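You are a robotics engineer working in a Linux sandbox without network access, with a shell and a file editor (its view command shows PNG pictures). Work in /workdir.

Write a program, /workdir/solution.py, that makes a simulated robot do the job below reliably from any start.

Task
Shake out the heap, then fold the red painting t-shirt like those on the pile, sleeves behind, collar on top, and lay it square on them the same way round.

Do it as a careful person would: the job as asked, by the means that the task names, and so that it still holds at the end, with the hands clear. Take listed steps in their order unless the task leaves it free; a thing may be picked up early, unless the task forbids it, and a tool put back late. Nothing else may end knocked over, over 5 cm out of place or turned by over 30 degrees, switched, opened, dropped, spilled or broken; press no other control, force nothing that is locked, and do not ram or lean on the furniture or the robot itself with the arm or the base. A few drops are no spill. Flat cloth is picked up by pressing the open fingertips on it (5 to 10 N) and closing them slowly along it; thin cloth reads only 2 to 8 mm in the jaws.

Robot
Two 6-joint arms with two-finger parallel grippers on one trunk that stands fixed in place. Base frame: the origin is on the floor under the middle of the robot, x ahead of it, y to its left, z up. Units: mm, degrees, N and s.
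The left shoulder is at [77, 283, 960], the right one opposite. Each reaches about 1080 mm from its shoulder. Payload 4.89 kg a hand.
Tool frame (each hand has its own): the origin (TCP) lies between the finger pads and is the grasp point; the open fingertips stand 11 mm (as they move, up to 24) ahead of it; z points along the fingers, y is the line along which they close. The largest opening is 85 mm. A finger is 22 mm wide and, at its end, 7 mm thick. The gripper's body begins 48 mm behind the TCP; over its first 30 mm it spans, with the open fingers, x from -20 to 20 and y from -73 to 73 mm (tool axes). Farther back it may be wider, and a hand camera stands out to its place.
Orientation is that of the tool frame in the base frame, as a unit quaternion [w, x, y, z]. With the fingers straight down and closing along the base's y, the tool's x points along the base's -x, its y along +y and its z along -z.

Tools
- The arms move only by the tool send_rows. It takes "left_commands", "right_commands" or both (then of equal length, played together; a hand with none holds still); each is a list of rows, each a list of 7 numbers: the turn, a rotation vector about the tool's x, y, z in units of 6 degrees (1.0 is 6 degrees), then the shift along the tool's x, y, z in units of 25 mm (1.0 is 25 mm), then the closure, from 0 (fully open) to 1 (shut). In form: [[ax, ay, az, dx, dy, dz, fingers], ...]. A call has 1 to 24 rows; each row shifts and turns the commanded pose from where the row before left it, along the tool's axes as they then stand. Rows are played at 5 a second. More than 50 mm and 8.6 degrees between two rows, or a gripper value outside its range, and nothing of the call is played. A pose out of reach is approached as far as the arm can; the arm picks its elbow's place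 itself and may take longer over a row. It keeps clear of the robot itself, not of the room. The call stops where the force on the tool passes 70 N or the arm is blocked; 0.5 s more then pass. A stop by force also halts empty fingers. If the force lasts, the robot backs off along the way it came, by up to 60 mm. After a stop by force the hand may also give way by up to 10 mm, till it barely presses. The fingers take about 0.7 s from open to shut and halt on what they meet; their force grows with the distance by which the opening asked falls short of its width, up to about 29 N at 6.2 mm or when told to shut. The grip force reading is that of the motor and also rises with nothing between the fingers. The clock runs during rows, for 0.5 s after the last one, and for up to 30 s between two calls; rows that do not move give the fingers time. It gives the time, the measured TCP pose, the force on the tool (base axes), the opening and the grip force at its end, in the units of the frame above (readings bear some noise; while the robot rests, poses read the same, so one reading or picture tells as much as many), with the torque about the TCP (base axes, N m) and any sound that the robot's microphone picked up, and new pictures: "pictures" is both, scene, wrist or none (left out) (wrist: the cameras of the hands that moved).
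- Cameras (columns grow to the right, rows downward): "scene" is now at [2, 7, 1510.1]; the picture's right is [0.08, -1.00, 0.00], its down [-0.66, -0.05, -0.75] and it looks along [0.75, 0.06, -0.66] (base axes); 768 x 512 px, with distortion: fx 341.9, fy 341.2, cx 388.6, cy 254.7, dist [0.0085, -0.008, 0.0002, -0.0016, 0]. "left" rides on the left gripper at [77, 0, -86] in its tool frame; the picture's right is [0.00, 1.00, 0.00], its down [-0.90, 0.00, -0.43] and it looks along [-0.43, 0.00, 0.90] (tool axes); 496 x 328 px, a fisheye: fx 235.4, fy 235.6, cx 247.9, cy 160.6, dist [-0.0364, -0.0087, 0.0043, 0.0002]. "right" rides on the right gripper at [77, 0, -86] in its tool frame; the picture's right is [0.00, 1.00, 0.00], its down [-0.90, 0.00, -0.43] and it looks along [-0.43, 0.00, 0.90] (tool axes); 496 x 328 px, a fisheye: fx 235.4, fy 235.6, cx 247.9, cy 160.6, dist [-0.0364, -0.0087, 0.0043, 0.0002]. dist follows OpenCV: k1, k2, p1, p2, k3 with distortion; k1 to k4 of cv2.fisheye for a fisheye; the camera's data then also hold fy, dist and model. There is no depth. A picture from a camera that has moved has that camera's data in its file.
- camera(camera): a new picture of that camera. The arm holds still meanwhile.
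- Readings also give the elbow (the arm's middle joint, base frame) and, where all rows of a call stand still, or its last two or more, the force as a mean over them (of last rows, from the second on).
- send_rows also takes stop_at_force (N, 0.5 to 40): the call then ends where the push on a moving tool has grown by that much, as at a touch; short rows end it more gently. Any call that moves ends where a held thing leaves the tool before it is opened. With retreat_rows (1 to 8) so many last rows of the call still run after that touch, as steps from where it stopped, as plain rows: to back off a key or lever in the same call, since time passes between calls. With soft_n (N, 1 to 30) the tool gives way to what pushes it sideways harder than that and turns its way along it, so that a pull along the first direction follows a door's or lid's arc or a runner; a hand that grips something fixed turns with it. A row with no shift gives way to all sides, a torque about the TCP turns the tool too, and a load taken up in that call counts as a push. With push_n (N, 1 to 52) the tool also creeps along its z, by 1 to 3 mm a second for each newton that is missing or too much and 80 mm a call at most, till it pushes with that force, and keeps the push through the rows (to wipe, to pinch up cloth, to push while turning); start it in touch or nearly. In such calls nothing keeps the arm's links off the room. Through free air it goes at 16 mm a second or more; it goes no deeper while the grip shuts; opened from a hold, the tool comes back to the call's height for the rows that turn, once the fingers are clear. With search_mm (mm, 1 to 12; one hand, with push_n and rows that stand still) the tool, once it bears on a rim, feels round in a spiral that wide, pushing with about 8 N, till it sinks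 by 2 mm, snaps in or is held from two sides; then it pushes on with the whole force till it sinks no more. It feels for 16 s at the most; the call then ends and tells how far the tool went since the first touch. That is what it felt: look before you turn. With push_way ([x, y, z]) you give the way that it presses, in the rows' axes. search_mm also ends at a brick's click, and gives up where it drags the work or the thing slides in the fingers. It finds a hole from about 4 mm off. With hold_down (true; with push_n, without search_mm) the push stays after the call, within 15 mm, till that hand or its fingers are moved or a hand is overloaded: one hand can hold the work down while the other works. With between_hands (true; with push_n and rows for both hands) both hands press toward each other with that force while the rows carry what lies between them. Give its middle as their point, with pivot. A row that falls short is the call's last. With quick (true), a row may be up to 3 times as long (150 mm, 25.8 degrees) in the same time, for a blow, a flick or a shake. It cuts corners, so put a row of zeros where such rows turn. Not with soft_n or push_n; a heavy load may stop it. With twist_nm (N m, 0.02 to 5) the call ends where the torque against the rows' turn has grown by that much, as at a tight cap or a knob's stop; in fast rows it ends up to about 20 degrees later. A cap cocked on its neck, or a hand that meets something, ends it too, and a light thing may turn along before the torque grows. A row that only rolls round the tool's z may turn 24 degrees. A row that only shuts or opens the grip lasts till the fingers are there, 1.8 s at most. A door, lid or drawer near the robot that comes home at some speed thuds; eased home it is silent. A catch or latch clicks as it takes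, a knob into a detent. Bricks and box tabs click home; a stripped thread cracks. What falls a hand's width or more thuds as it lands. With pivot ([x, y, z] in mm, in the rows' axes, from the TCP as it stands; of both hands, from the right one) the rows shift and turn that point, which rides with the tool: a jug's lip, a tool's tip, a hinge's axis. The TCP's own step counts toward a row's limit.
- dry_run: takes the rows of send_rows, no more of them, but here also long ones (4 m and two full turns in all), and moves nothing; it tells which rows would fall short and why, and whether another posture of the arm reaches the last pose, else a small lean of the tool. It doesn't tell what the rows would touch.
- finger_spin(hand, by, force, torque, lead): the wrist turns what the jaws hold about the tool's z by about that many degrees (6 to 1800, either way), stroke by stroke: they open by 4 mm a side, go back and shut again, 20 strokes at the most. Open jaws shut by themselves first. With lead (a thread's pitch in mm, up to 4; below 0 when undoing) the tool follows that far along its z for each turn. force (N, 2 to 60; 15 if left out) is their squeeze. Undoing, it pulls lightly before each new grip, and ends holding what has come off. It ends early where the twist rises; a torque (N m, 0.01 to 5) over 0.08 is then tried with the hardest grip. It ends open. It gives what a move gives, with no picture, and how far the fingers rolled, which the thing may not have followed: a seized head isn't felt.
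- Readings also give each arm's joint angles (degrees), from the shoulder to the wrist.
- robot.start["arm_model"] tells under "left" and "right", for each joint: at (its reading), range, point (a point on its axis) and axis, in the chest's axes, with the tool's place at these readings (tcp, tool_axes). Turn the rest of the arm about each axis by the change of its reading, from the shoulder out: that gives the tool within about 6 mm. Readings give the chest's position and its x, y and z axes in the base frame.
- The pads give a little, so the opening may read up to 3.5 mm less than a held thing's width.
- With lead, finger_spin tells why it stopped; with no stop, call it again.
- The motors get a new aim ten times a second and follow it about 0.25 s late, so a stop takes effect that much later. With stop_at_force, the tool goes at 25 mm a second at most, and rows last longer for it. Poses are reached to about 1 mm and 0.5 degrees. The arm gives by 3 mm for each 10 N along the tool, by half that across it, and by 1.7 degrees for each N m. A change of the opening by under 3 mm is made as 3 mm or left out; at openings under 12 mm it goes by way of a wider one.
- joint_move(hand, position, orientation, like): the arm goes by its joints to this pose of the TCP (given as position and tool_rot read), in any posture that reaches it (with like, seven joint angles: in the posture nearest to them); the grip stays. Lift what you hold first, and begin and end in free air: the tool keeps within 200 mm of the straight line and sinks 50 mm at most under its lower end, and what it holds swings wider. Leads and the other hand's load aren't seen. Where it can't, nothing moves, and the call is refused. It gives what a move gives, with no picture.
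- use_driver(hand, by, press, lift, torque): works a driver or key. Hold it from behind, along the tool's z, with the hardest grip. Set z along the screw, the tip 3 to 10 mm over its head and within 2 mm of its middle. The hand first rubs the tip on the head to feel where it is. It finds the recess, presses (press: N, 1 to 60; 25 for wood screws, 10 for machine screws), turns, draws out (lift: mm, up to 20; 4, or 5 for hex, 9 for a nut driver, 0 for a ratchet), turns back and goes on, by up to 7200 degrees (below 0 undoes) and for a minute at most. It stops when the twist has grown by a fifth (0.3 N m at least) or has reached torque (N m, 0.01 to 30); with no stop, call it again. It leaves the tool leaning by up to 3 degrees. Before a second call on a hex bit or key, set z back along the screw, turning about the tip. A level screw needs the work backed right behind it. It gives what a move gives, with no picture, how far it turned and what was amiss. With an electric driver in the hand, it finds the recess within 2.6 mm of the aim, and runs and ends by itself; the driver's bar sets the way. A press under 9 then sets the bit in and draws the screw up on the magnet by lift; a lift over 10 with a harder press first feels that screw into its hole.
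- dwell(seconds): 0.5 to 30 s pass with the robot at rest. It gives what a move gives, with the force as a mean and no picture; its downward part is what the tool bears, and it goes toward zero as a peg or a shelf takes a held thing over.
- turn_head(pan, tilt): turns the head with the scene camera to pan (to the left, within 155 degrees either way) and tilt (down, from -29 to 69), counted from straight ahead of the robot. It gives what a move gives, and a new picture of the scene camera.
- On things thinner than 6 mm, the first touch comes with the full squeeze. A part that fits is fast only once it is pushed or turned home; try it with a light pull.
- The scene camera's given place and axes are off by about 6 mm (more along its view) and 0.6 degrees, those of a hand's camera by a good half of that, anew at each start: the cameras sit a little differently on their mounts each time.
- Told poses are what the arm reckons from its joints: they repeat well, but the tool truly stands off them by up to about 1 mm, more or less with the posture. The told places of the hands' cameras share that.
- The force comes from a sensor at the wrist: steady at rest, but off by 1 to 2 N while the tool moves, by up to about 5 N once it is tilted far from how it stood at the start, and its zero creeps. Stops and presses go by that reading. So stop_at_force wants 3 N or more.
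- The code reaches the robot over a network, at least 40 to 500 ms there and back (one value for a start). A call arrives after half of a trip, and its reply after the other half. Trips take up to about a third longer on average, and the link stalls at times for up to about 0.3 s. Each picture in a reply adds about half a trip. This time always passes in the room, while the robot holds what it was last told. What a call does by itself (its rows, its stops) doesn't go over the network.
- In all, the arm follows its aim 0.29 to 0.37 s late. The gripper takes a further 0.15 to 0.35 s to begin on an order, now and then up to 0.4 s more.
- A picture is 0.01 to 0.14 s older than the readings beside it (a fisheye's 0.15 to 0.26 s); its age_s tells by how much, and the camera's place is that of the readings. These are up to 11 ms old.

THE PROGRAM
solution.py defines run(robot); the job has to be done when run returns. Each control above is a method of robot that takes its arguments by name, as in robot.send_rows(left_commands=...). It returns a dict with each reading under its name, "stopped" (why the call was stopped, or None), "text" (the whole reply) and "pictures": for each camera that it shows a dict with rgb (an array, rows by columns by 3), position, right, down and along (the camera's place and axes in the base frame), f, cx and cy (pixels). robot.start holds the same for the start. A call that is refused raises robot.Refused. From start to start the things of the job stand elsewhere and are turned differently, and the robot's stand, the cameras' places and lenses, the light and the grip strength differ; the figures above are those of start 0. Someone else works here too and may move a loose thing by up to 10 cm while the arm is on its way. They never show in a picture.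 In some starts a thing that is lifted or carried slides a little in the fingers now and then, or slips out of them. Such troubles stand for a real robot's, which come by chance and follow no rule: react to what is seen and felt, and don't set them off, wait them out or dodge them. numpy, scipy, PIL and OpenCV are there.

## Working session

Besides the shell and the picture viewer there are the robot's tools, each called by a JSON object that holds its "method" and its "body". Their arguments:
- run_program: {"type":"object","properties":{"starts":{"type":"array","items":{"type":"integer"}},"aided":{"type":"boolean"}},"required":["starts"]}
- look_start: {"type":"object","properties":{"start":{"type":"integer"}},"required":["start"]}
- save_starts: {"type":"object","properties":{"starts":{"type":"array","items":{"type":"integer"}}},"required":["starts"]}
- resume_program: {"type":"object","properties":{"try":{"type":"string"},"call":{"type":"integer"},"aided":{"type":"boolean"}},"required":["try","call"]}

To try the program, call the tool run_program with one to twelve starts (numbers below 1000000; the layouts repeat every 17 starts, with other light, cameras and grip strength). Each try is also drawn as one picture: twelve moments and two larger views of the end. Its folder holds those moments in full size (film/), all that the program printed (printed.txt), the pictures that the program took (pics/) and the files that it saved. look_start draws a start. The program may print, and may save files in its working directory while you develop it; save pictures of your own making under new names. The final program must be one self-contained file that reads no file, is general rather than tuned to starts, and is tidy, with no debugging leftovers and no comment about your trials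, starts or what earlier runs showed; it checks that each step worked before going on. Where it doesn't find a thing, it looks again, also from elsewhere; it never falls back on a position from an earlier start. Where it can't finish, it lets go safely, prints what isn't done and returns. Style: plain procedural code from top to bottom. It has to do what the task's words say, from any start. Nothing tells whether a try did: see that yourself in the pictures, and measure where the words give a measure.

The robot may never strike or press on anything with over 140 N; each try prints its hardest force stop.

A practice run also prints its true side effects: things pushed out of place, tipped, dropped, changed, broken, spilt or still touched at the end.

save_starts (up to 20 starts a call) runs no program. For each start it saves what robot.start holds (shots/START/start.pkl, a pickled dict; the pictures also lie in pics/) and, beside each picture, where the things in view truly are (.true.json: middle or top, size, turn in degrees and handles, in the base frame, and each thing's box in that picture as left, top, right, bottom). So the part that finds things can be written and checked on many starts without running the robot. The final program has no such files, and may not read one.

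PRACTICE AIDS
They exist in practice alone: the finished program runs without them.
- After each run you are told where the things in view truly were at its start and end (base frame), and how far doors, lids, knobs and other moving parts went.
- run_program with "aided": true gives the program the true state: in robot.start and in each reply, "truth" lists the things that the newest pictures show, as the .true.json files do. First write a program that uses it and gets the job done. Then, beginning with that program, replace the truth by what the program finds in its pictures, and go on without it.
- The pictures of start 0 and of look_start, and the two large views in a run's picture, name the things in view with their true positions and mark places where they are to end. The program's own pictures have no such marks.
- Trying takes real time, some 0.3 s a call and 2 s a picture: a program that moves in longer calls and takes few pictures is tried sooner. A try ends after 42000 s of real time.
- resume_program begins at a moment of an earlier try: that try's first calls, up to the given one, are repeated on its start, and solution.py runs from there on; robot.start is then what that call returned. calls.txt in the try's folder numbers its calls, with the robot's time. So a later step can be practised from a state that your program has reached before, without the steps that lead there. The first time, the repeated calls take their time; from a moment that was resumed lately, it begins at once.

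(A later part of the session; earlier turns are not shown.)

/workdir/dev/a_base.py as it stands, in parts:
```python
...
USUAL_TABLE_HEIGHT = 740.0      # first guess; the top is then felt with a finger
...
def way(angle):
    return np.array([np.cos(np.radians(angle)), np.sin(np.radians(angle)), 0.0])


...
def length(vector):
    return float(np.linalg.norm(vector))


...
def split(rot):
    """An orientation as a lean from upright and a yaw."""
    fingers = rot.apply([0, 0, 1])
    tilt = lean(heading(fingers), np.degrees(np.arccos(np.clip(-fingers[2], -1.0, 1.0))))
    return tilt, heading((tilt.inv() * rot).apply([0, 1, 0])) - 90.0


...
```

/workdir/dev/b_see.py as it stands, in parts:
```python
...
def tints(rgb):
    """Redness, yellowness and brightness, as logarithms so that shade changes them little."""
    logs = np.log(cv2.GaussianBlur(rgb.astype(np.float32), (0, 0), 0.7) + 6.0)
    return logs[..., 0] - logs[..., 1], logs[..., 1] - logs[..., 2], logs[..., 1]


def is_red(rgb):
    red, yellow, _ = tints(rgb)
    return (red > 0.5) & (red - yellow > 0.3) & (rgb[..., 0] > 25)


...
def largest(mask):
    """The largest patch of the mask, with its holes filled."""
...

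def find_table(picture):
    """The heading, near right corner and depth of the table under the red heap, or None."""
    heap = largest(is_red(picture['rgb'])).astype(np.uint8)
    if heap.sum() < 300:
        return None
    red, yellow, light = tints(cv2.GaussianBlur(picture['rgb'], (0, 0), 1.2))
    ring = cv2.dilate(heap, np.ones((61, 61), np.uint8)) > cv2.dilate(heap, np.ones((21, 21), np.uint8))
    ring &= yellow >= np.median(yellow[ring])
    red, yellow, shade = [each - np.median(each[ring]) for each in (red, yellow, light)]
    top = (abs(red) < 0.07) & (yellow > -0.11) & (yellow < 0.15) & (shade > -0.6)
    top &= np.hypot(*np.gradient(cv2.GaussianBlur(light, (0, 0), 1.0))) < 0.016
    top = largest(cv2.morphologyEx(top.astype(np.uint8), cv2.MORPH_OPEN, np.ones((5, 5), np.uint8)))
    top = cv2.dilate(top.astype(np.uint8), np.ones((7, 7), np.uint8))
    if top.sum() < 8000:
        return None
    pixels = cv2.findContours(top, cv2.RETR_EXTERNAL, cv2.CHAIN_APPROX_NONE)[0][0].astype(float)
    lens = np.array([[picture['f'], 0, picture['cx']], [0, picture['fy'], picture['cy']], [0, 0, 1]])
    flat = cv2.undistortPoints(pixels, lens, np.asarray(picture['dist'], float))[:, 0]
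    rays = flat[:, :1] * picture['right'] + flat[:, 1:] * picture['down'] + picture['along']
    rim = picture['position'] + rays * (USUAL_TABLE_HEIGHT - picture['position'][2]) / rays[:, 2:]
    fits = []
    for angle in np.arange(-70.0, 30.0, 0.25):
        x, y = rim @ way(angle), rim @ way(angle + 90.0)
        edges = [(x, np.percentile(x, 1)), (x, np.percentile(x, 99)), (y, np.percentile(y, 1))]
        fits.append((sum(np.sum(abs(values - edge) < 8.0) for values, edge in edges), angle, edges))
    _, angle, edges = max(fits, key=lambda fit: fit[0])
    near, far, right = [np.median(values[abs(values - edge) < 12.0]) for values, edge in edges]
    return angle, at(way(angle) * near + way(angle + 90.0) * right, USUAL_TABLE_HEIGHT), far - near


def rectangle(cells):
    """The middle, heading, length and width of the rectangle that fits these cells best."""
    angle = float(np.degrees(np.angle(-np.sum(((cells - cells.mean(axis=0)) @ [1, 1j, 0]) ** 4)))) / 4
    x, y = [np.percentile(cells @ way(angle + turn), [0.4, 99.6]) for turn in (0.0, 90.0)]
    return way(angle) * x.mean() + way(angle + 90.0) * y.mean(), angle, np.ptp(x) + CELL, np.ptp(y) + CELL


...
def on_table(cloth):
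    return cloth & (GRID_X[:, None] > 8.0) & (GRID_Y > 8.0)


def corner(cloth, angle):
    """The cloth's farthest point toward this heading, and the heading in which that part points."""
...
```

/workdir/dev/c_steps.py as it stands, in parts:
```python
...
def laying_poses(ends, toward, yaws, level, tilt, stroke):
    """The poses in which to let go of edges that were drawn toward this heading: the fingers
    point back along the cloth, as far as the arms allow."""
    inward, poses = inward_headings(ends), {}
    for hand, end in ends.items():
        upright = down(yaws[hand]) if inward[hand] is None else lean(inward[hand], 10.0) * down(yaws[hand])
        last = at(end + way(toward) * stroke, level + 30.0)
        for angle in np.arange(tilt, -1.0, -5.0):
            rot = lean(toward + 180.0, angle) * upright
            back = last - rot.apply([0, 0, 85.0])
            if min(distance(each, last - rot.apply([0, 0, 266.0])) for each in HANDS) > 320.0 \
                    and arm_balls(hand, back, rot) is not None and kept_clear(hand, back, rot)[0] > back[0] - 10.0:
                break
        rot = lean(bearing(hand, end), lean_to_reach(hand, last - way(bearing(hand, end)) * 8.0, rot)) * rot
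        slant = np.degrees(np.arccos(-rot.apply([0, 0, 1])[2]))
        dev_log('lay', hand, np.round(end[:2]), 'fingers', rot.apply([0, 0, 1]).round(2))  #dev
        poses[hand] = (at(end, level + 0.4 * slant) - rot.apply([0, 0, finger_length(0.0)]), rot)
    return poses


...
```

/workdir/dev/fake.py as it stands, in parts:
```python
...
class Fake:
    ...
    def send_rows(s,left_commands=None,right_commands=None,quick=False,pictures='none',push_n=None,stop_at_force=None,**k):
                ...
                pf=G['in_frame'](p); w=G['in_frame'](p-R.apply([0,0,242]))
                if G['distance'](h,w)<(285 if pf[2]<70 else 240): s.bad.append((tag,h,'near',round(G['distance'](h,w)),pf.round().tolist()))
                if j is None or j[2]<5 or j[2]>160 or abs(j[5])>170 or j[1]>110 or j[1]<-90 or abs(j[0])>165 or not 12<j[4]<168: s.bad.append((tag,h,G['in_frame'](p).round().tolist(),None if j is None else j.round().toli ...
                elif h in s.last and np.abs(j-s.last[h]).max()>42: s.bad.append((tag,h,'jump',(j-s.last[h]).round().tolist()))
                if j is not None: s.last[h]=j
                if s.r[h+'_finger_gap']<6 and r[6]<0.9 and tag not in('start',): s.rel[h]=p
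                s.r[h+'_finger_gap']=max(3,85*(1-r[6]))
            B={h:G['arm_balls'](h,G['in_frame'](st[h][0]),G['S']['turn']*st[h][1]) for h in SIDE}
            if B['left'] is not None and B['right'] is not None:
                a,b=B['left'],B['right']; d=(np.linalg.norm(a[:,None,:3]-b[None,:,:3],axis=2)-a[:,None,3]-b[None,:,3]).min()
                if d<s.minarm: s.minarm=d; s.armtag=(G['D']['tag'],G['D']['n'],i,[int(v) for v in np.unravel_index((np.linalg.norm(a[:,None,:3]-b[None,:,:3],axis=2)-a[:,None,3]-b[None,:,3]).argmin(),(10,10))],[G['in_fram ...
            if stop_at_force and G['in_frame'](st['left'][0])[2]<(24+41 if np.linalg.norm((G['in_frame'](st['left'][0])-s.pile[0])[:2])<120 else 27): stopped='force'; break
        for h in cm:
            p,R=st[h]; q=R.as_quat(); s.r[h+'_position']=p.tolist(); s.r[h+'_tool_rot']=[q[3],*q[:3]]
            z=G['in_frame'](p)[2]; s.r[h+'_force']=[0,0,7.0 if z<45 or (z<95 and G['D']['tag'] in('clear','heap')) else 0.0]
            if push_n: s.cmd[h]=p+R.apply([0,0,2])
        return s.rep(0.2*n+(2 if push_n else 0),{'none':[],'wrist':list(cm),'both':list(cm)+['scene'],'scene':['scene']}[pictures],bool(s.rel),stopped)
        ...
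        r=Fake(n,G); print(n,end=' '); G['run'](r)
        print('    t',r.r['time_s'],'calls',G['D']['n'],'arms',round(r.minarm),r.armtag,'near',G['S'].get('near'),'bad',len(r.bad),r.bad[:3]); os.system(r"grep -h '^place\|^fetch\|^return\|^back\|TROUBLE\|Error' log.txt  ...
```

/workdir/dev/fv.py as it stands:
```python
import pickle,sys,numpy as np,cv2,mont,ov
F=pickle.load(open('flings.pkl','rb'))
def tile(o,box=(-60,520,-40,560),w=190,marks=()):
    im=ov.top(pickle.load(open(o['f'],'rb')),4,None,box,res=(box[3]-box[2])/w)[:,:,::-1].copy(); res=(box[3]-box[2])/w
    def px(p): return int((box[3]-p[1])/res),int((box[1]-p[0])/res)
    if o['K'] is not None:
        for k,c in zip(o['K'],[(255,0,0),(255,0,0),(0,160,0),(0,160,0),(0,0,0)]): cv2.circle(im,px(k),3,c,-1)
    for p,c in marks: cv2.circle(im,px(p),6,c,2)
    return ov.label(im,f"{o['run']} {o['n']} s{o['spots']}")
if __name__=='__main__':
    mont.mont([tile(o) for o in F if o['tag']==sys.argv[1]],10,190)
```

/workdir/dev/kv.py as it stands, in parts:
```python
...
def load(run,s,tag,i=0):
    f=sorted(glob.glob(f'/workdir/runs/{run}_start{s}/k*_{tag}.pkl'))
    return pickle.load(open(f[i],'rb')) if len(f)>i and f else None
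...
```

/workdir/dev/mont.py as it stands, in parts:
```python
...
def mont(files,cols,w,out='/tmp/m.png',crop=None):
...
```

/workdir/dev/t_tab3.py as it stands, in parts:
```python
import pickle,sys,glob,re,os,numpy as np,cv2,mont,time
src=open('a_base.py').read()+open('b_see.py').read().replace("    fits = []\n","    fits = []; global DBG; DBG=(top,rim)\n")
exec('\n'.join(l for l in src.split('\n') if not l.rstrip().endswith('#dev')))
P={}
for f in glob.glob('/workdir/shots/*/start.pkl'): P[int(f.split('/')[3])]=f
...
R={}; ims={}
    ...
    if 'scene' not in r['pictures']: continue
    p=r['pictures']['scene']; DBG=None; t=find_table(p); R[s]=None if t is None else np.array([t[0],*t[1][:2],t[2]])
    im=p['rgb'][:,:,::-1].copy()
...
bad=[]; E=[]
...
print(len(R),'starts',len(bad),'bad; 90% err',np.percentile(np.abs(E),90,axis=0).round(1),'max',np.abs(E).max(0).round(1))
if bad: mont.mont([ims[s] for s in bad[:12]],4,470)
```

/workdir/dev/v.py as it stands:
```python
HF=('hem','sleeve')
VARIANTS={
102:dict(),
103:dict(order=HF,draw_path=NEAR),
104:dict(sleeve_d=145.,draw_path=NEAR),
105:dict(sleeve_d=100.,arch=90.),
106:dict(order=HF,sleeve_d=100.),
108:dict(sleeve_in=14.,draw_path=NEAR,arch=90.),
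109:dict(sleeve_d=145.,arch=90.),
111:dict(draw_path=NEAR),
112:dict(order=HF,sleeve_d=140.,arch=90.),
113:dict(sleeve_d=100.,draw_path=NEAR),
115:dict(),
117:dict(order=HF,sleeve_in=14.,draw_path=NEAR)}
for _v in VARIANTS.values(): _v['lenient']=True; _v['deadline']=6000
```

View /tmp/m.png

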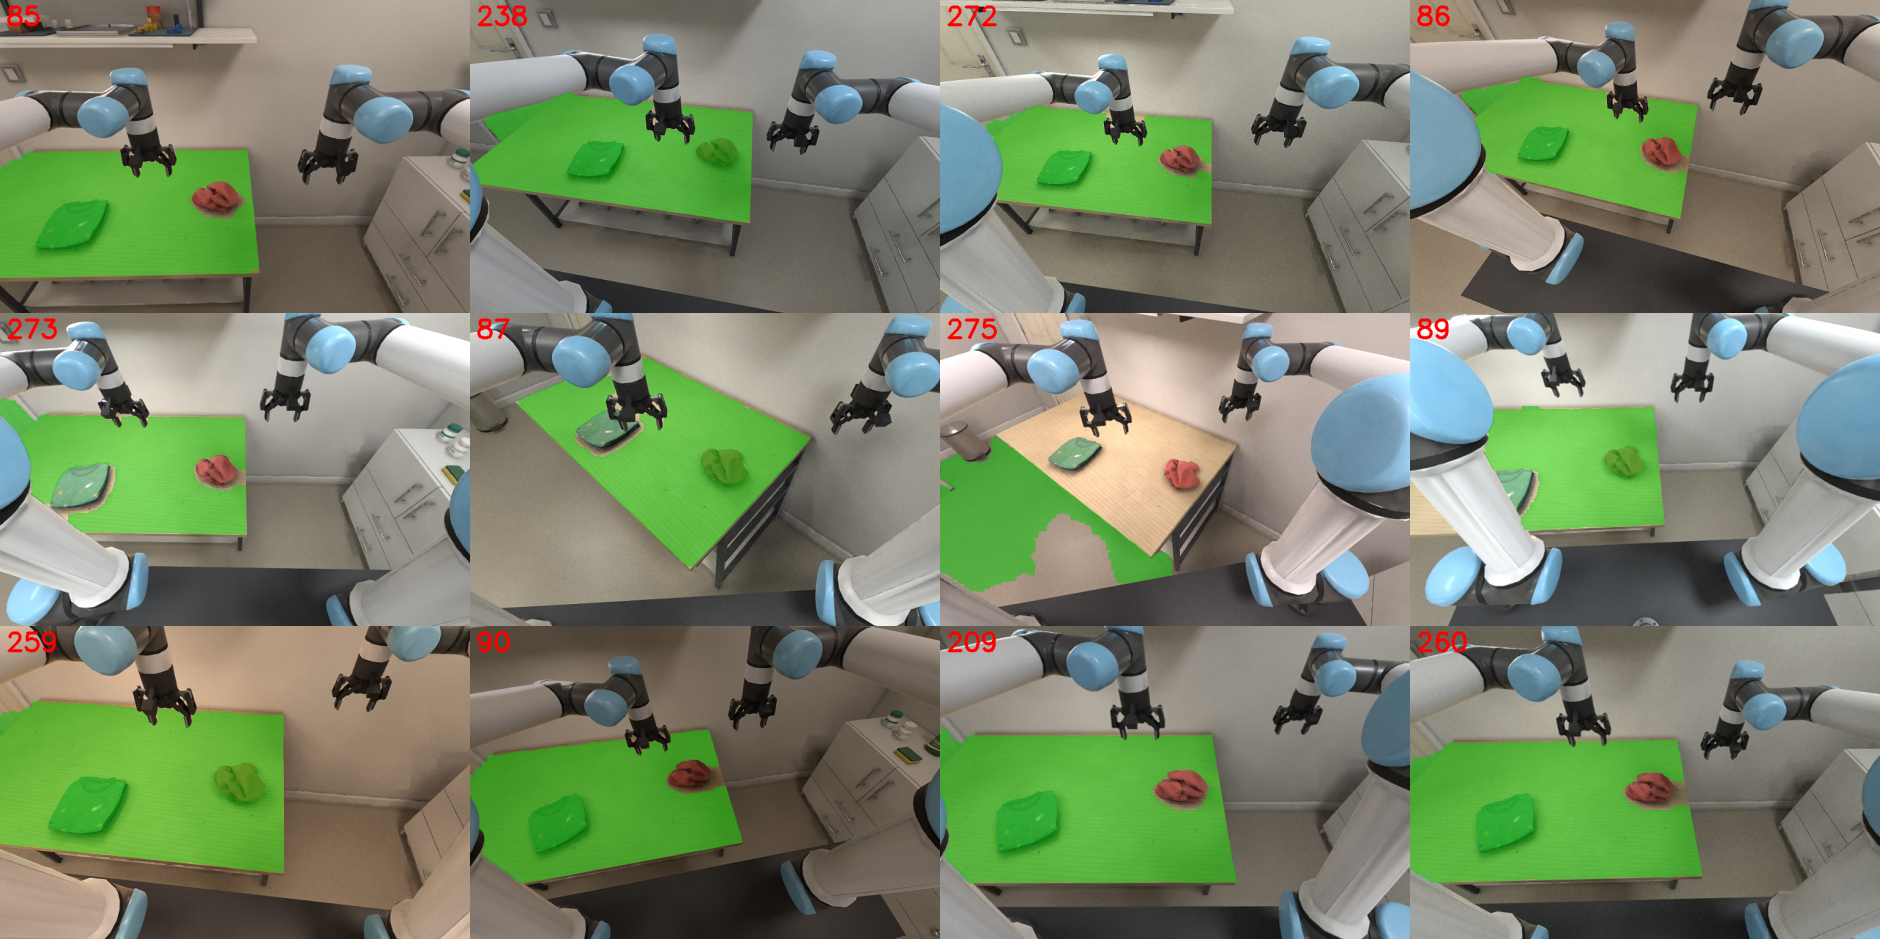

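```bash
cd /workdir/dev; python3 - <<'E'
def sub(s,a,b):
    assert s.count(a)==1,(s.count(a),a); return s.replace(a,b)
b=open('b_see.py').read()
b=sub(b,'''    top = largest(cv2.morphologyEx(top.astype(np.uint8), cv2.MORPH_OPEN, np.ones((5, 5), np.uint8)))
    top = cv2.dilate(top.astype(np.uint8), np.ones((7, 7), np.uint8))
    if top.sum() < 8000:
        return None
    pixels = cv2.findContours(top, cv2.RETR_EXTERNAL, cv2.CHAIN_APPROX_NONE)[0][0].astype(float)
    lens = np.array([[picture['f'], 0, picture['cx']], [0, picture['fy'], picture['cy']], [0, 0, 1]])
    flat = cv2.undistortPoints(pixels, lens, np.asarray(picture['dist'], float))[:, 0]
    rays = flat[:, :1] * picture['right'] + flat[:, 1:] * picture['down'] + picture['along']
    rim = picture['position'] + rays * (USUAL_TABLE_HEIGHT - picture['position'][2]) / rays[:, 2:]
    fits = []
''','''    patches = cv2.connectedComponents(cv2.morphologyEx(top.astype(np.uint8), cv2.MORPH_OPEN, np.ones((5, 5), np.uint8)))[1]
    under_heap = np.argmax(np.bincount(patches[ring], minlength=2)[1:]) + 1
    top = cv2.dilate((patches == under_heap).astype(np.uint8), np.ones((7, 7), np.uint8))
    if top.sum() < 6000:
        return None
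    rim, heap = rim_on_table(picture, top), rim_on_table(picture, heap).mean(axis=0)
    rim = rim[np.linalg.norm(rim - heap, axis=1) < 800.0]
    fits = []
''')
b=sub(b,'''def find_table(picture):''','''def rim_on_table(picture, patch):
    """The outline of this patch of the scene picture, cast onto the table's height."""
    pixels = cv2.findContours(patch, cv2.RETR_EXTERNAL, cv2.CHAIN_APPROX_NONE)[0][0].astype(float)
    lens = np.array([[picture['f'], 0, picture['cx']], [0, picture['fy'], picture['cy']], [0, 0, 1]])
    flat = cv2.undistortPoints(pixels, lens, np.asarray(picture['dist'], float))[:, 0]
    rays = flat[:, :1] * picture['right'] + flat[:, 1:] * picture['down'] + picture['along']
    return picture['position'] + rays * (USUAL_TABLE_HEIGHT - picture['position'][2]) / rays[:, 2:]


def find_table(picture):''')
b=sub(b,'''    _, angle, edges = max(fits, key=lambda fit: fit[0])
    near, far, right = [np.median(values[abs(values - edge) < 12.0]) for values, edge in edges]
''','''    _, angle, edges = max(fits, key=lambda fit: fit[0])
    sides = [values[abs(values - edge) < 12.0] for values, edge in edges]
    near, far, right = map(np.median, sides)
    if OPT_V: print([len(s) for s in sides],round(far-near),round(heap@way(angle)-near),round(heap@way(angle+90)-right))  #dev
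    if min(map(len, sides)) < 40 or not 600.0 < far - near < 1000.0:
        return None
''')
open('b_see.py','w').write(b)
c=open('c_steps.py').read()
c=sub(c,"slant = np.degrees(np.arccos(-rot.apply([0, 0, 1])[2]))","slant = np.degrees(split(rot)[0].magnitude())")
open('c_steps.py','w').write(c)
E
sed -i "s/^P={}/OPT_V=True; P={}/; s/if not l.rstrip().endswith('#dev')))/if 'OPT_V' in l or not l.rstrip().endswith('#dev')))/" t_tab3.py; python3 t_tab3.py > /tmp/o.txt; grep -v "^\[" /tmp/o.txt; grep "^\[" /tmp/o.txt | tr -d '[],' | python3 -c "
import sys,numpy as np
a=np.loadtxt(sys.stdin); print(a.min(0),np.percentile(a,5,axis=0),a.max(0))"; cat t_shelf.py | head -30
```

```text
0 0 None
204 0 None
272 0 [ 1.  5. 25. 16.]
89 4 None
259 4 [  1.  15. -17.   9.]
92 7 None
262 7 None
9 9 [  0.  -0. -27.   4.]
94 9 [ -1. -13.  25. -20.]
112 10 None
214 10 None
248 10 None
217 13 None
268 13 None
235 14 None
15 15 [ -0. -13. -18.   3.]
219 15 None
123 starts 17 bad; 90% err [ 0.8 12.  12.8 18.5] max [ 1.2 21.5 27.2 29.9]
[ 17.  12.  29. 542. 130. 125.] [172.2  15.1 119.4 756.  316.1 131.3] [481. 268. 287. 830. 474. 202.]
import pickle,numpy as np,cv2
exec(open('vis.py').read())
L={0:(-1,[440,-80]),11:(0,[337,108]),15:(0,[339,-105]),2:(-46,[261,39])}
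def tri(obs):
    A=np.zeros((3,3));b=np.zeros(3);ls=[]
    for s,uv in obs.items():
        pic=pickle.load(open(f'../shots/{s}/start.pkl','rb'))['pictures']['scene']
        th,O=L[s]; c,sn=np.cos(np.radians(th)),np.sin(np.radians(th)); M=np.array([[c,sn,0],[-sn,c,0],[0,0,1]])
        o=M@(np.array(pic['position'])-[*O,0]); d=M@rays(pic,[uv])[0]
        P=np.eye(3)-np.outer(d,d); A+=P; b+=P@o; ls.append((o,d,P))
    x=np.linalg.solve(A,b); return x.round(),[round(np.linalg.norm(P@(x-o))) for o,d,P in ls]
print('shelf corner',tri({15:(445.6,124.4),11:(458,35),0:(467,28),2:(552.6,22)}))
print('lamp end',tri({15:(314,132),11:(330,37.5),0:(335,32.5)}))
print('bracket',tri({15:(347,134),11:(363,42.5),0:(367,37),2:(448,17.5)}))
```

```bash
cd /workdir/dev; python3 - <<'E'
import re
s=open('t_tab3.py').read().replace("t=find_table(p);","print(s,end=' '); t=find_table(p);").replace("if bad: mont.mont([ims[s] for s in bad[:12]],4,470)","if bad: mont.mont([ims[s] for s in bad if R[s] is None][:12],4,470)")
exec(s)
E
```

```text
0 [307, 16, 145] 809 372 170
1 [289, 190, 222] 774 336 148
2 [172, 103, 158] 793 393 191
3 [224, 180, 171] 766 409 140
4 [287, 268, 263] 773 338 169
5 [334, 184, 117] 786 409 183
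6 [300, 151, 230] 754 400 177
7 [356, 162, 192] 784 471 137
8 [193, 184, 282] 786 459 166
9 [422, 168, 119] 780 423 175
10 [292, 84, 164] 766 362 185
11 [197, 104, 149] 777 387 183
12 [362, 145, 223] 757 328 152
13 [205, 127, 151] 785 363 144
14 [437, 142, 192] 764 308 130
15 [389, 101, 217] 772 457 149
16 [203, 247, 234] 775 365 140
85 [420, 120, 202] 750 366 171
86 [300, 109, 166] 781 340 148
87 [224, 196, 226] 806 401 195
88 [201, 126, 161] 773 415 145
89 [233, 20, 196] 810 337 171
90 [369, 79, 158] 802 421 179
91 [234, 162, 241] 762 404 183
92 [298, 81, 29] 770 461 146
93 [282, 220, 255] 775 453 167
94 [384, 210, 149] 757 414 165
95 [359, 119, 198] 784 371 190
96 [223, 143, 145] 770 382 182
97 [225, 187, 209] 768 328 152
98 [304, 184, 166] 770 354 139
101 [171, 149, 205] 757 355 138
102 [356, 148, 208] 768 371 170
103 [263, 242, 225] 760 333 144
104 [248, 173, 226] 775 391 192
105 [199, 134, 155] 762 409 142
106 [246, 185, 228] 777 342 169
108 [305, 155, 223] 788 413 184
109 [273, 97, 170] 791 474 135
111 [382, 205, 126] 767 409 178
112 [17, 79, 109] 542 130 188
113 [132, 138, 141] 782 394 183
115 [202, 98, 136] 758 351 139
117 [272, 99, 151] 763 450 145
200 [156, 102, 112] 776 364 139
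201 [286, 147, 167] 784 315 130
202 [381, 179, 220] 766 451 146
203 [228, 130, 205] 767 361 139
204 [402, 16, 197] 818 376 172
205 [272, 127, 168] 777 340 147
206 [228, 97, 187] 766 384 202
207 [270, 180, 181] 779 417 144
208 [234, 160, 211] 752 330 169
209 [445, 246, 249] 779 406 172
210 [306, 145, 208] 781 410 182
211 [272, 193, 217] 768 452 141
212 [232, 260, 287] 776 454 166
213 [427, 209, 176] 772 423 170
214 [316, 15, 172] 811 364 187
215 [216, 151, 180] 767 382 184
216 [283, 225, 229] 759 326 152
217 [320, 13, 152] 816 351 141
218 [345, 167, 198] 772 309 126
219 [339, 13, 175] 819 458 148
220 [165, 169, 206] 777 368 142
221 [377, 105, 165] 770 370 175
222 [275, 186, 216] 769 332 156
223 [206, 129, 177] 786 394 192
224 [242, 187, 212] 759 408 139
225 [328, 254, 263] 765 340 170
226 [370, 147, 185] 775 411 175
227 [218, 150, 200] 790 415 186
228 [261, 96, 158] 766 459 134
229 [196, 256, 270] 787 459 170
230 [379, 213, 111] 779 422 176
231 [324, 131, 173] 777 367 189
232 [285, 161, 146] 777 387 183
233 [215, 107, 188] 767 330 152
234 [320, 127, 131] 755 349 140
235 [280, 15, 170] 805 308 125
236 [346, 151, 177] 781 461 146
237 [234, 261, 244] 755 361 138
238 [336, 52, 183] 801 386 176
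239 [214, 179, 181] 773 336 144
240 [206, 167, 194] 773 389 191
241 [214, 139, 180] 789 419 147
242 [274, 255, 233] 773 341 174
243 [481, 222, 249] 768 402 172
244 [331, 179, 247] 781 412 184
245 [248, 123, 180] 778 470 131
246 [216, 247, 258] 756 443 162
247 [372, 193, 141] 777 426 172
248 [312, 14, 163] 807 364 190
249 [260, 124, 163] 780 389 183
250 [237, 175, 196] 765 327 152
251 [330, 166, 168] 776 355 144
252 [454, 205, 233] 757 304 126
253 [286, 161, 164] 765 449 143
254 [232, 171, 249] 769 359 139
255 [342, 208, 210] 773 375 177
256 [348, 213, 243] 775 338 149
257 [230, 167, 207] 772 387 189
258 [155, 131, 150] 769 413 143
259 [456, 140, 265] 782 341 168
260 [426, 223, 192] 756 398 170
261 [214, 125, 196] 780 410 181
262 [285, 15, 162] 811 466 135
263 [203, 240, 234] 767 448 166
264 [373, 176, 117] 785 425 175
265 [330, 101, 207] 769 361 189
266 [183, 188, 178] 786 393 187
267 [205, 131, 221] 791 336 152
268 [208, 12, 123] 830 361 141
269 [317, 121, 163] 768 307 129
270 [358, 96, 172] 780 460 151
271 [215, 236, 282] 758 356 137
272 [327, 77, 161] 787 377 172
273 [279, 187, 176] 766 332 147
274 [196, 157, 190] 779 392 189
275 [174, 145, 156] 762 407 139
276 [278, 215, 224] 774 339 169
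277 [349, 205, 236] 786 413 171
278 [358, 189, 244] 765 403 177
0 0 None
204 0 None
272 0 [ 1.  5. 25. 16.]
89 4 None
259 4 [  1.  15. -17.   9.]
92 7 None
262 7 None
9 9 [  0.  -0. -27.   4.]
94 9 [ -1. -13.  25. -20.]
112 10 None
214 10 None
248 10 None
217 13 None
268 13 None
235 14 None
15 15 [ -0. -13. -18.   3.]
219 15 None
123 starts 17 bad; 90% err [ 0.8 12.  12.8 18.5] max [ 1.2 21.5 27.2 29.9]
```

View /tmp/m.png

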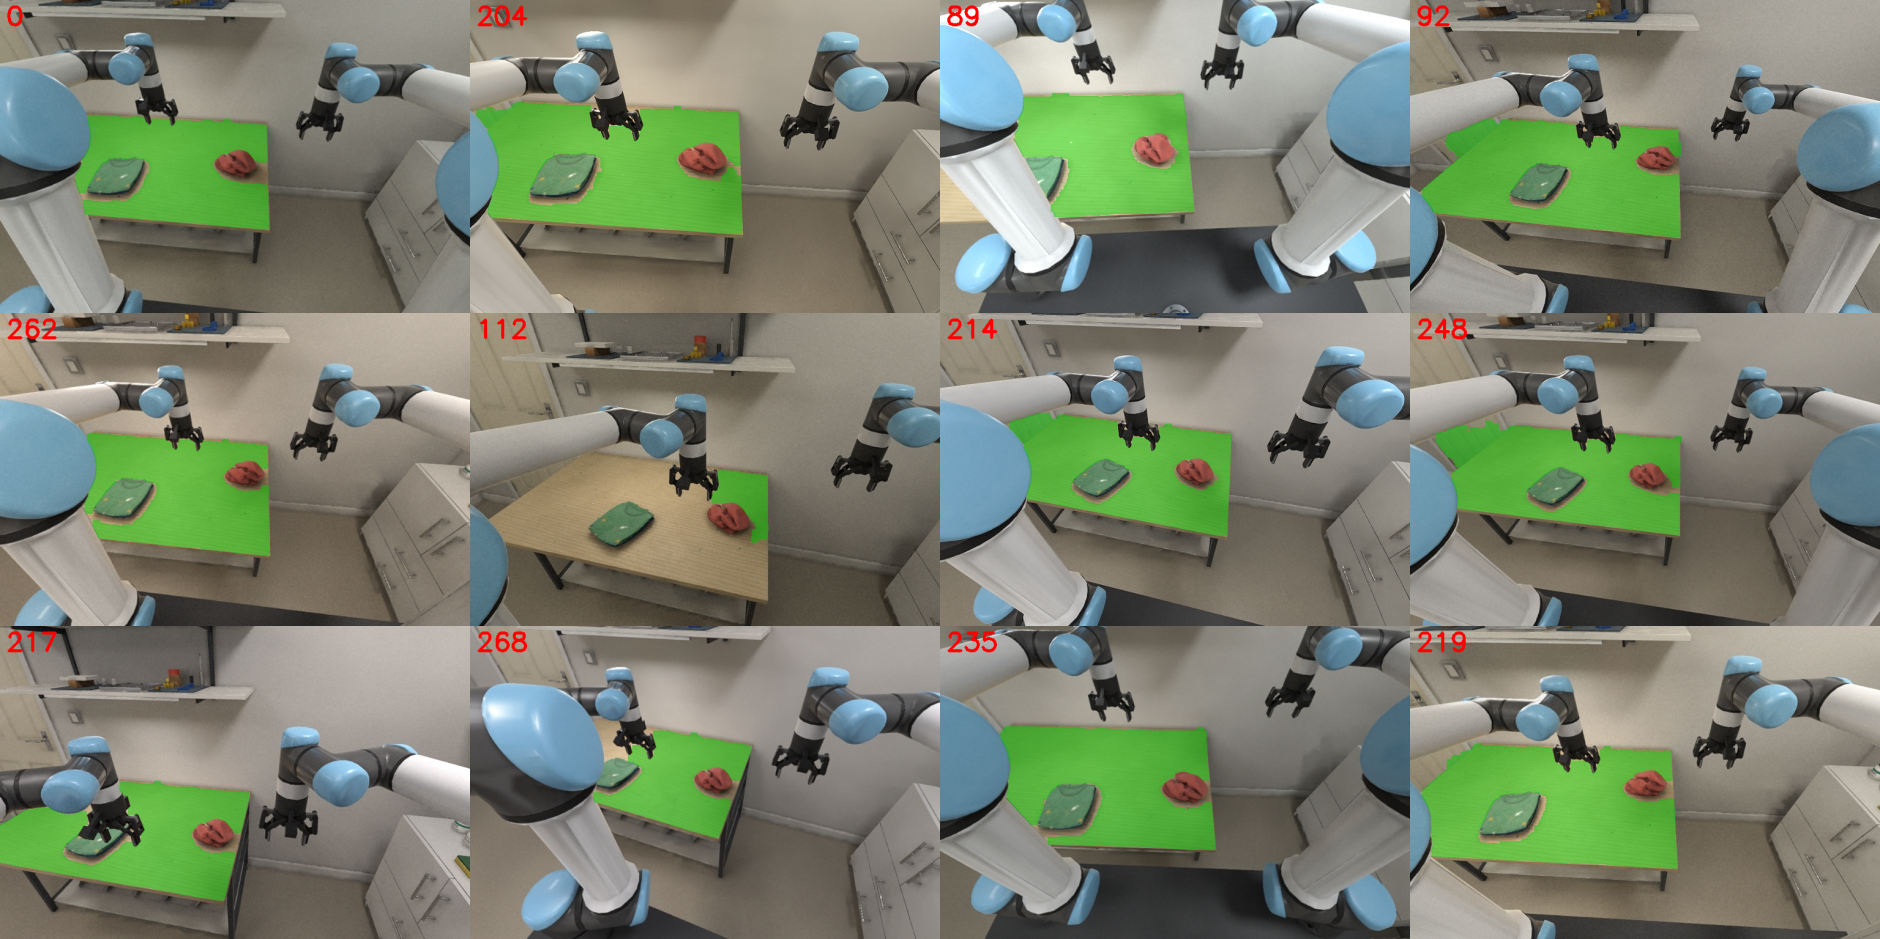

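```bash
cd /workdir/dev; python3 - <<'E'
b=open('b_see.py').read()
i=b.index('def rim_on_table'); j=b.index('def rectangle')
b=b[:i]+'''def rim_on_table(picture, patch):
    """The outline of this patch of the scene picture, cast onto the table's height."""
    pixels = np.concatenate(cv2.findContours(patch, cv2.RETR_EXTERNAL, cv2.CHAIN_APPROX_NONE)[0]).astype(float)
    lens = np.array([[picture['f'], 0, picture['cx']], [0, picture['fy'], picture['cy']], [0, 0, 1]])
    flat = cv2.undistortPoints(pixels, lens, np.asarray(picture['dist'], float))[:, 0]
    rays = flat[:, :1] * picture['right'] + flat[:, 1:] * picture['down'] + picture['along']
    return picture['position'] + rays * (USUAL_TABLE_HEIGHT - picture['position'][2]) / rays[:, 2:]


def densest(values, width):
    """The largest group of these values that lie within this width."""
    values = np.append(np.sort(values), np.inf)
    ends = np.searchsorted(values, values + width)
    first = np.argmax(ends - np.arange(len(values)))
    return values[first:ends[first]]


def find_table(picture):
    """The heading, near right corner and depth of the table under the red heap, or None."""
    heap = largest(is_red(picture['rgb'])).astype(np.uint8)
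    if heap.sum() < 300:
        return None
    red, yellow, light = tints(cv2.GaussianBlur(picture['rgb'], (0, 0), 1.2))
    ring = cv2.dilate(heap, np.ones((61, 61), np.uint8)) > cv2.dilate(heap, np.ones((21, 21), np.uint8))
    ring &= yellow >= np.median(yellow[ring])
    red, yellow, shade = [each - np.median(each[ring]) for each in (red, yellow, light)]
    top = (abs(red) < 0.07) & (yellow > -0.11) & (yellow < 0.15) & (shade > -0.6)
    top &= np.hypot(*np.gradient(cv2.GaussianBlur(light, (0, 0), 1.0))) < 0.016
    count, patches = cv2.connectedComponents(cv2.morphologyEx(top.astype(np.uint8), cv2.MORPH_OPEN, np.ones((5, 5), np.uint8)))
    by_heap = np.bincount(patches[ring], minlength=count) > 0.05 * ring.sum()
    top = cv2.dilate((by_heap[patches] & (patches > 0)).astype(np.uint8), np.ones((7, 7), np.uint8))
    if top.sum() < 6000:
        return None
    rim, heap = rim_on_table(picture, top), rim_on_table(picture, heap).mean(axis=0)
    rim = rim[np.linalg.norm(rim - heap, axis=1) < 900.0] - heap
    fits = []
    for angle in np.arange(-70.0, 15.0, 0.25):
        x, y = rim @ way(angle), rim @ way(angle + 90.0)
        edges = densest(x[x < 0.0], 10.0), densest(x[x > 0.0], 16.0), densest(y[y < 0.0], 10.0)
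        fits.append((sum(map(len, edges)), angle, edges))
    _, angle, edges = max(fits, key=lambda fit: fit[0])
    if OPT_V: print([len(s) for s in edges],round(np.median(edges[1])-np.median(edges[0])),0,0)  #dev
    if min(map(len, edges)) < 25:
        return None
    near, far, right = map(np.median, edges)
    if not 600.0 < far - near < 1000.0:
        return None
    return angle, heap + way(angle) * near + way(angle + 90.0) * right, far - near


'''+b[j:]
open('b_see.py','w').write(b)
s=open('t_tab3.py').read().replace('''"    fits = []\\n","    fits = []; global DBG; DBG=(top,rim)\\n"''','''"    fits = []\\n","    fits = []; global DBG; DBG=(top,rim)\\n"''')
E
time python3 t_tab3.py -v > /tmp/o.txt; grep -v "^\[" /tmp/o.txt; grep "^\[" /tmp/o.txt | tr -d '[],' | python3 -c "
import sys,numpy as np
a=np.loadtxt(sys.stdin); print(a.min(0),np.percentile(a,5,axis=0),a.max(0))"
```

```text
0 8 [ -0. 447. -81. 770.]
1 8 [  0. 299. -34. 773.]
2 8 [-45. 254.  50. 776.]
3 8 [-45. 249.  45. 767.]
259 4 [  1.  15. -20.   6.]
4 8 [ -0. 244. -82. 773.]
90 5 [  1.  11. -21.  15.]
5 7 [   0.  253. -187.  779.]
91 6 [ -0. -21.   8. -18.]
6 8 [ -45.  187. -166.  780.]
7 7 [  0. 350. -88. 771.]
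8 6 [  0. 199. -36. 776.]
94 9 [ -0. -11.  23. -18.]
9 7 [  -0.  241. -391.  776.]
10 7 [  0. 444. -88. 766.]
11 7 [  0. 342. 114. 777.]
12 6 [ -0. 249. -85. 765.]
13 8 [  0. 493. 156. 771.]
14 6 [   0.  253. -138.  764.]
15 7 [  0. 350. -88. 767.]
16 7 [  0. 195. -40. 766.]
123 starts 4 bad; 90% err [ 0.8 10.7 11.9 18. ] max [ 1.1 20.7 23.  29.8]
[128.  96. 103. 748.   0.   0.] [178.4 123.4 133.  755.1   0.    0. ] [473. 308. 282. 806.   0.   0.]
real	0m7.171s
user	0m6.636s
sys	0m0.964s
```

```bash
cd /workdir/dev; sed -i '/OPT_V/d' b_see.py; python3 t_shelf.py 2>&1 | tail -3; grep -h "guard" ../runs/015*/log.txt | awk '{$1=$1};1' | cut -c1-90 | sort | uniq | head -40; python3 - <<'E'
f=open('/workdir/dev/fake.py').read()
if 'shelftag' not in f:
    f=f.replace("            if B['left'] is not None and B['right'] is not None:","""            for h,b in B.items():
                if b is not None:
                    room=np.linalg.norm(np.minimum(b[:,:3]-G['SHELF'],0),axis=1)-b[:,3]
                    if room.min()<s.minshelf and G['D']['n']>1: s.minshelf=room.min(); s.shelftag=(G['D']['tag'],h,int(room.argmin()),(b[room.argmin(),:3]-G['SHELF']).round().tolist())
            if B['left'] is not None and B['right'] is not None:""")
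    f=f.replace("'near',G['S'].get('near'),","'shelf',round(r.minshelf),r.shelftag,")
    open('/workdir/dev/fake.py','w').write(f)
E
./mk.sh a_base.py b_see.py c_steps.py z_dev.py v.py; python3 -u fake.py 2>&1 | grep -o "shelf.*"
```

```text
shelf corner (array([ 4.760e+02, -1.000e+00,  1.387e+03]), [5, 3, 8, 1])
lamp end (array([ 466.,  294., 1373.]), [5, 0, 5])
bracket (array([ 513.,  228., 1359.]), [4, 2, 6, 1])
guard right [ 270. -105. 226.] [13. 11. 0.] lean 0
guard right [189. -47. 211.] [10. 22. 0.] lean 0
guard right [622. 137. 138.] [-8. 0. 0.] lean 0
guard right [651. 154. 139.] [-8. 0. 0.] lean 0
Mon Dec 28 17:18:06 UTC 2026
shelf 17 ('heap', 'left', 8, [-72.0, 519.0, 52.0]) bad 0 []
shelf 13 ('heap', 'left', 8, [-68.0, 519.0, 55.0]) bad 0 []
shelf 27 ('hemR', 'right', 4, [-21.0, 20.0, -89.0]) bad 0 []
shelf 19 ('flat', 'right', 4, [-45.0, -36.0, -61.0]) bad 0 []
shelf 13 ('heap', 'left', 8, [-68.0, 519.0, 55.0]) bad 0 []
shelf 8 ('flat', 'left', 6, [-46.0, 407.0, -61.0]) bad 0 []
shelf 48 ('heap', 'left', 8, [-103.0, 532.0, 25.0]) bad 0 []
shelf 13 ('heap', 'left', 8, [-68.0, 519.0, 55.0]) bad 0 []
shelf 10 ('draw', 'left', 6, [-17.0, 409.0, -76.0]) bad 0 []
shelf 13 ('heap', 'left', 8, [-68.0, 586.0, 55.0]) bad 0 []
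shelf 17 ('heap', 'left', 8, [-72.0, 519.0, 52.0]) bad 0 []
shelf 13 ('heap', 'left', 8, [-68.0, 519.0, 55.0]) bad 0 []
shelf 13 ('heap', 'left', 8, [-68.0, 519.0, 55.0]) bad 0 []
shelf 35 ('heap', 'left', 8, [-90.0, 513.0, 39.0]) bad 0 []
shelf 13 ('heap', 'left', 8, [-68.0, 519.0, 55.0]) bad 0 []
shelf 13 ('heap', 'left', 8, [-68.0, 519.0, 55.0]) bad 0 []
shelf 9 ('draw', 'left', 6, [-16.0, 383.0, -76.0]) bad 0 []
```

```bash
cd /workdir/runs; python3 - <<'E'
import glob,re,collections,numpy as np
M=collections.defaultdict(list); 
for f in glob.glob('01[1235]*/log.txt'):
    tag=None
    for l in open(f):
        m=re.match(r'#\d+ (\S+)',l)
        if m: tag=m[1]
        if l.startswith('shift'): a=l.split(); M[tag].append((float(a[3]),float(a[1]),float(a[2]),f[:13]))
for t,v in M.items():
    v.sort(reverse=True); print(t,len(v),'med',np.median([x[0] for x in v]),v[:4])
E
grep -h -A1 "^check left" 015*/log.txt | cut -c1-80 | head -0; python3 - <<'E'
import pickle,numpy as np,cv2,os
os.chdir('/workdir/dev')
src=open('a_base.py').read()+open('b_see.py').read()
exec('\n'.join(l for l in src.split('\n') if not l.rstrip().endswith('#dev')))
for o in pickle.load(open('flings.pkl','rb')):
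    if o['tag']=='rope' and o['run'][:3]>='013':
        a,b=[corner(on_table(o['cloth']),h)[0] for h in (51,-129)]; print(o['run'],o['n'],round(length(a-b)),b.round()[:2],end=' | ')
E
```

```text
013/101 17 489 [12. 11.] | 013/85 18 494 [15. 17.] | 013/86 18 502 [12. 11.] | 013/87 20 483 [12. 11.] | 013/89 17 485 [15. 21.] | 013/90 18 487 [19. 10.] | 013/90 103 337 [20. 11.] | 013/91 19 492 [11. 29.] | 013/91 35 534 [10. 12.] | 013/91 44 494 [12. 11.] | 013/91 76 543 [43. 21.] | 013/93 18 468 [12. 11.] | 013/93 32 500 [27. 16.] | 013/93 40 470 [13. 12.] | 013/93 62 354 [22. 13.] | 013/93 70 422 [12. 11.] | 013/94 18 503 [88. 11.] | 013/94 33 516 [122.  11.] | 013/94 42 516 [92. 13.] | 013/94 53 521 [77. 10.] | 013/94 62 473 [82. 11.] | 013/96 18 477 [12. 11.] | 013/97 17 499 [30. 11.] | 013/98 17 490 [19. 18.] | 015/102 18 484 [28. 18.] | 015/103 18 489 [12. 11.] | 015/104 19 482 [12. 11.] | 015/105 19 502 [12. 11.] | 015/106 18 481 [11. 17.] | 015/108 20 496 [12. 11.] | 015/109 18 477 [12. 11.] | 015/111 18 475 [94. 22.] | 015/112 18 499 [12. 11.] | 015/113 19 497 [12. 11.] | 015/117 18 487 [18. 16.] | Traceback (most recent call last):
  File "<stdin>", line 8, in <module>
ValueError: could not convert string to float: '(array([261.29315276,'
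```

```bash
cd /workdir/runs; python3 - <<'E'
import glob,re,collections,numpy as np
M=collections.defaultdict(list); 
for f in glob.glob('01[35]*/log.txt'):
    tag=None
    for l in open(f):
        m=re.match(r'#\d+ (\S+)',l)
        if m: tag=m[1]
        if l.startswith('shift'): a=l.split(); M[tag].append((float(a[3]),int(float(a[1])),int(float(a[2])),f[9:12]))
for t,v in M.items():
    v.sort(reverse=True); print(t,len(v),'med',np.median([x[0] for x in v]),v[:5])
E
cd ../dev; python3 - <<'E'
import fv,mont
mont.mont([fv.tile(o,(-100,480,-80,540)) for o in fv.F if o['tag']=='rope' and o['run'][:3]>='013'],10,190)
E
```

```text
heap 36 med 0.0275 [(0.355, -16, 0, '111'), (0.234, 2, 2, '94/'), (0.228, 2, 0, '94/'), (0.199, -6, -4, '93/'), (0.184, -4, -12, '94/')]
rope 58 med 0.0345 [(0.544, 0, 0, '94/'), (0.272, 6, 16, '112'), (0.271, 12, 16, '94/'), (0.241, 0, 6, '97/'), (0.24, 10, 14, '108')]
diag 42 med 0.018 [(0.177, 4, 14, '97/'), (0.142, -14, 16, '90/'), (0.127, 12, 16, '87/'), (0.103, 14, 0, '91/'), (0.089, 0, 4, '117')]
sleeves 44 med 0.0155 [(0.033, 0, 2, '105'), (0.033, -4, -2, '105'), (0.032, -4, 2, '102'), (0.031, 2, -6, '91/'), (0.03, 10, -6, '91/')]
sleeveR 15 med 0.014 [(0.093, 6, 2, '117'), (0.057, 2, 16, '97/'), (0.038, 8, 8, '112'), (0.025, -2, 8, '90/'), (0.022, 2, 4, '102')]
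hemR 15 med 0.017 [(0.036, 2, 4, '97/'), (0.035, 4, 4, '102'), (0.03, 2, 2, '90/'), (0.029, 4, -2, '108'), (0.024, 2, 12, '96/')]
sleeveL 14 med 0.010499999999999999 [(0.03, -2, -10, '112'), (0.015, -6, -4, '113'), (0.012, 2, 4, '90/'), (0.012, 0, -6, '111'), (0.012, -2, -2, '103')]
hemL 15 med 0.012 [(0.039, 6, -2, '87/'), (0.033, 0, -2, '112'), (0.024, 0, 0, '113'), (0.021, 6, 4, '117'), (0.014, -6, 2, '96/')]
half 28 med 0.0175 [(0.053, -2, -2, '89/'), (0.048, 4, 0, '87/'), (0.04, 0, 2, '112'), (0.039, -4, 0, '111'), (0.033, 6, 2, '97/')]
draw 28 med 0.0215 [(0.071, 4, 4, '108'), (0.055, 2, -16, '106'), (0.048, 8, -10, '111'), (0.046, 4, -2, '97/'), (0.045, -4, -12, '109')]
clear 1 med 0.005 [(0.005, -6, 2, '87/')]
flat 10 med 0.010499999999999999 [(0.098, -4, -2, '105'), (0.069, -6, -4, '105'), (0.038, 0, -10, '94/'), (0.011, 2, -2, '111'), (0.011, -2, -2, '111')]
```

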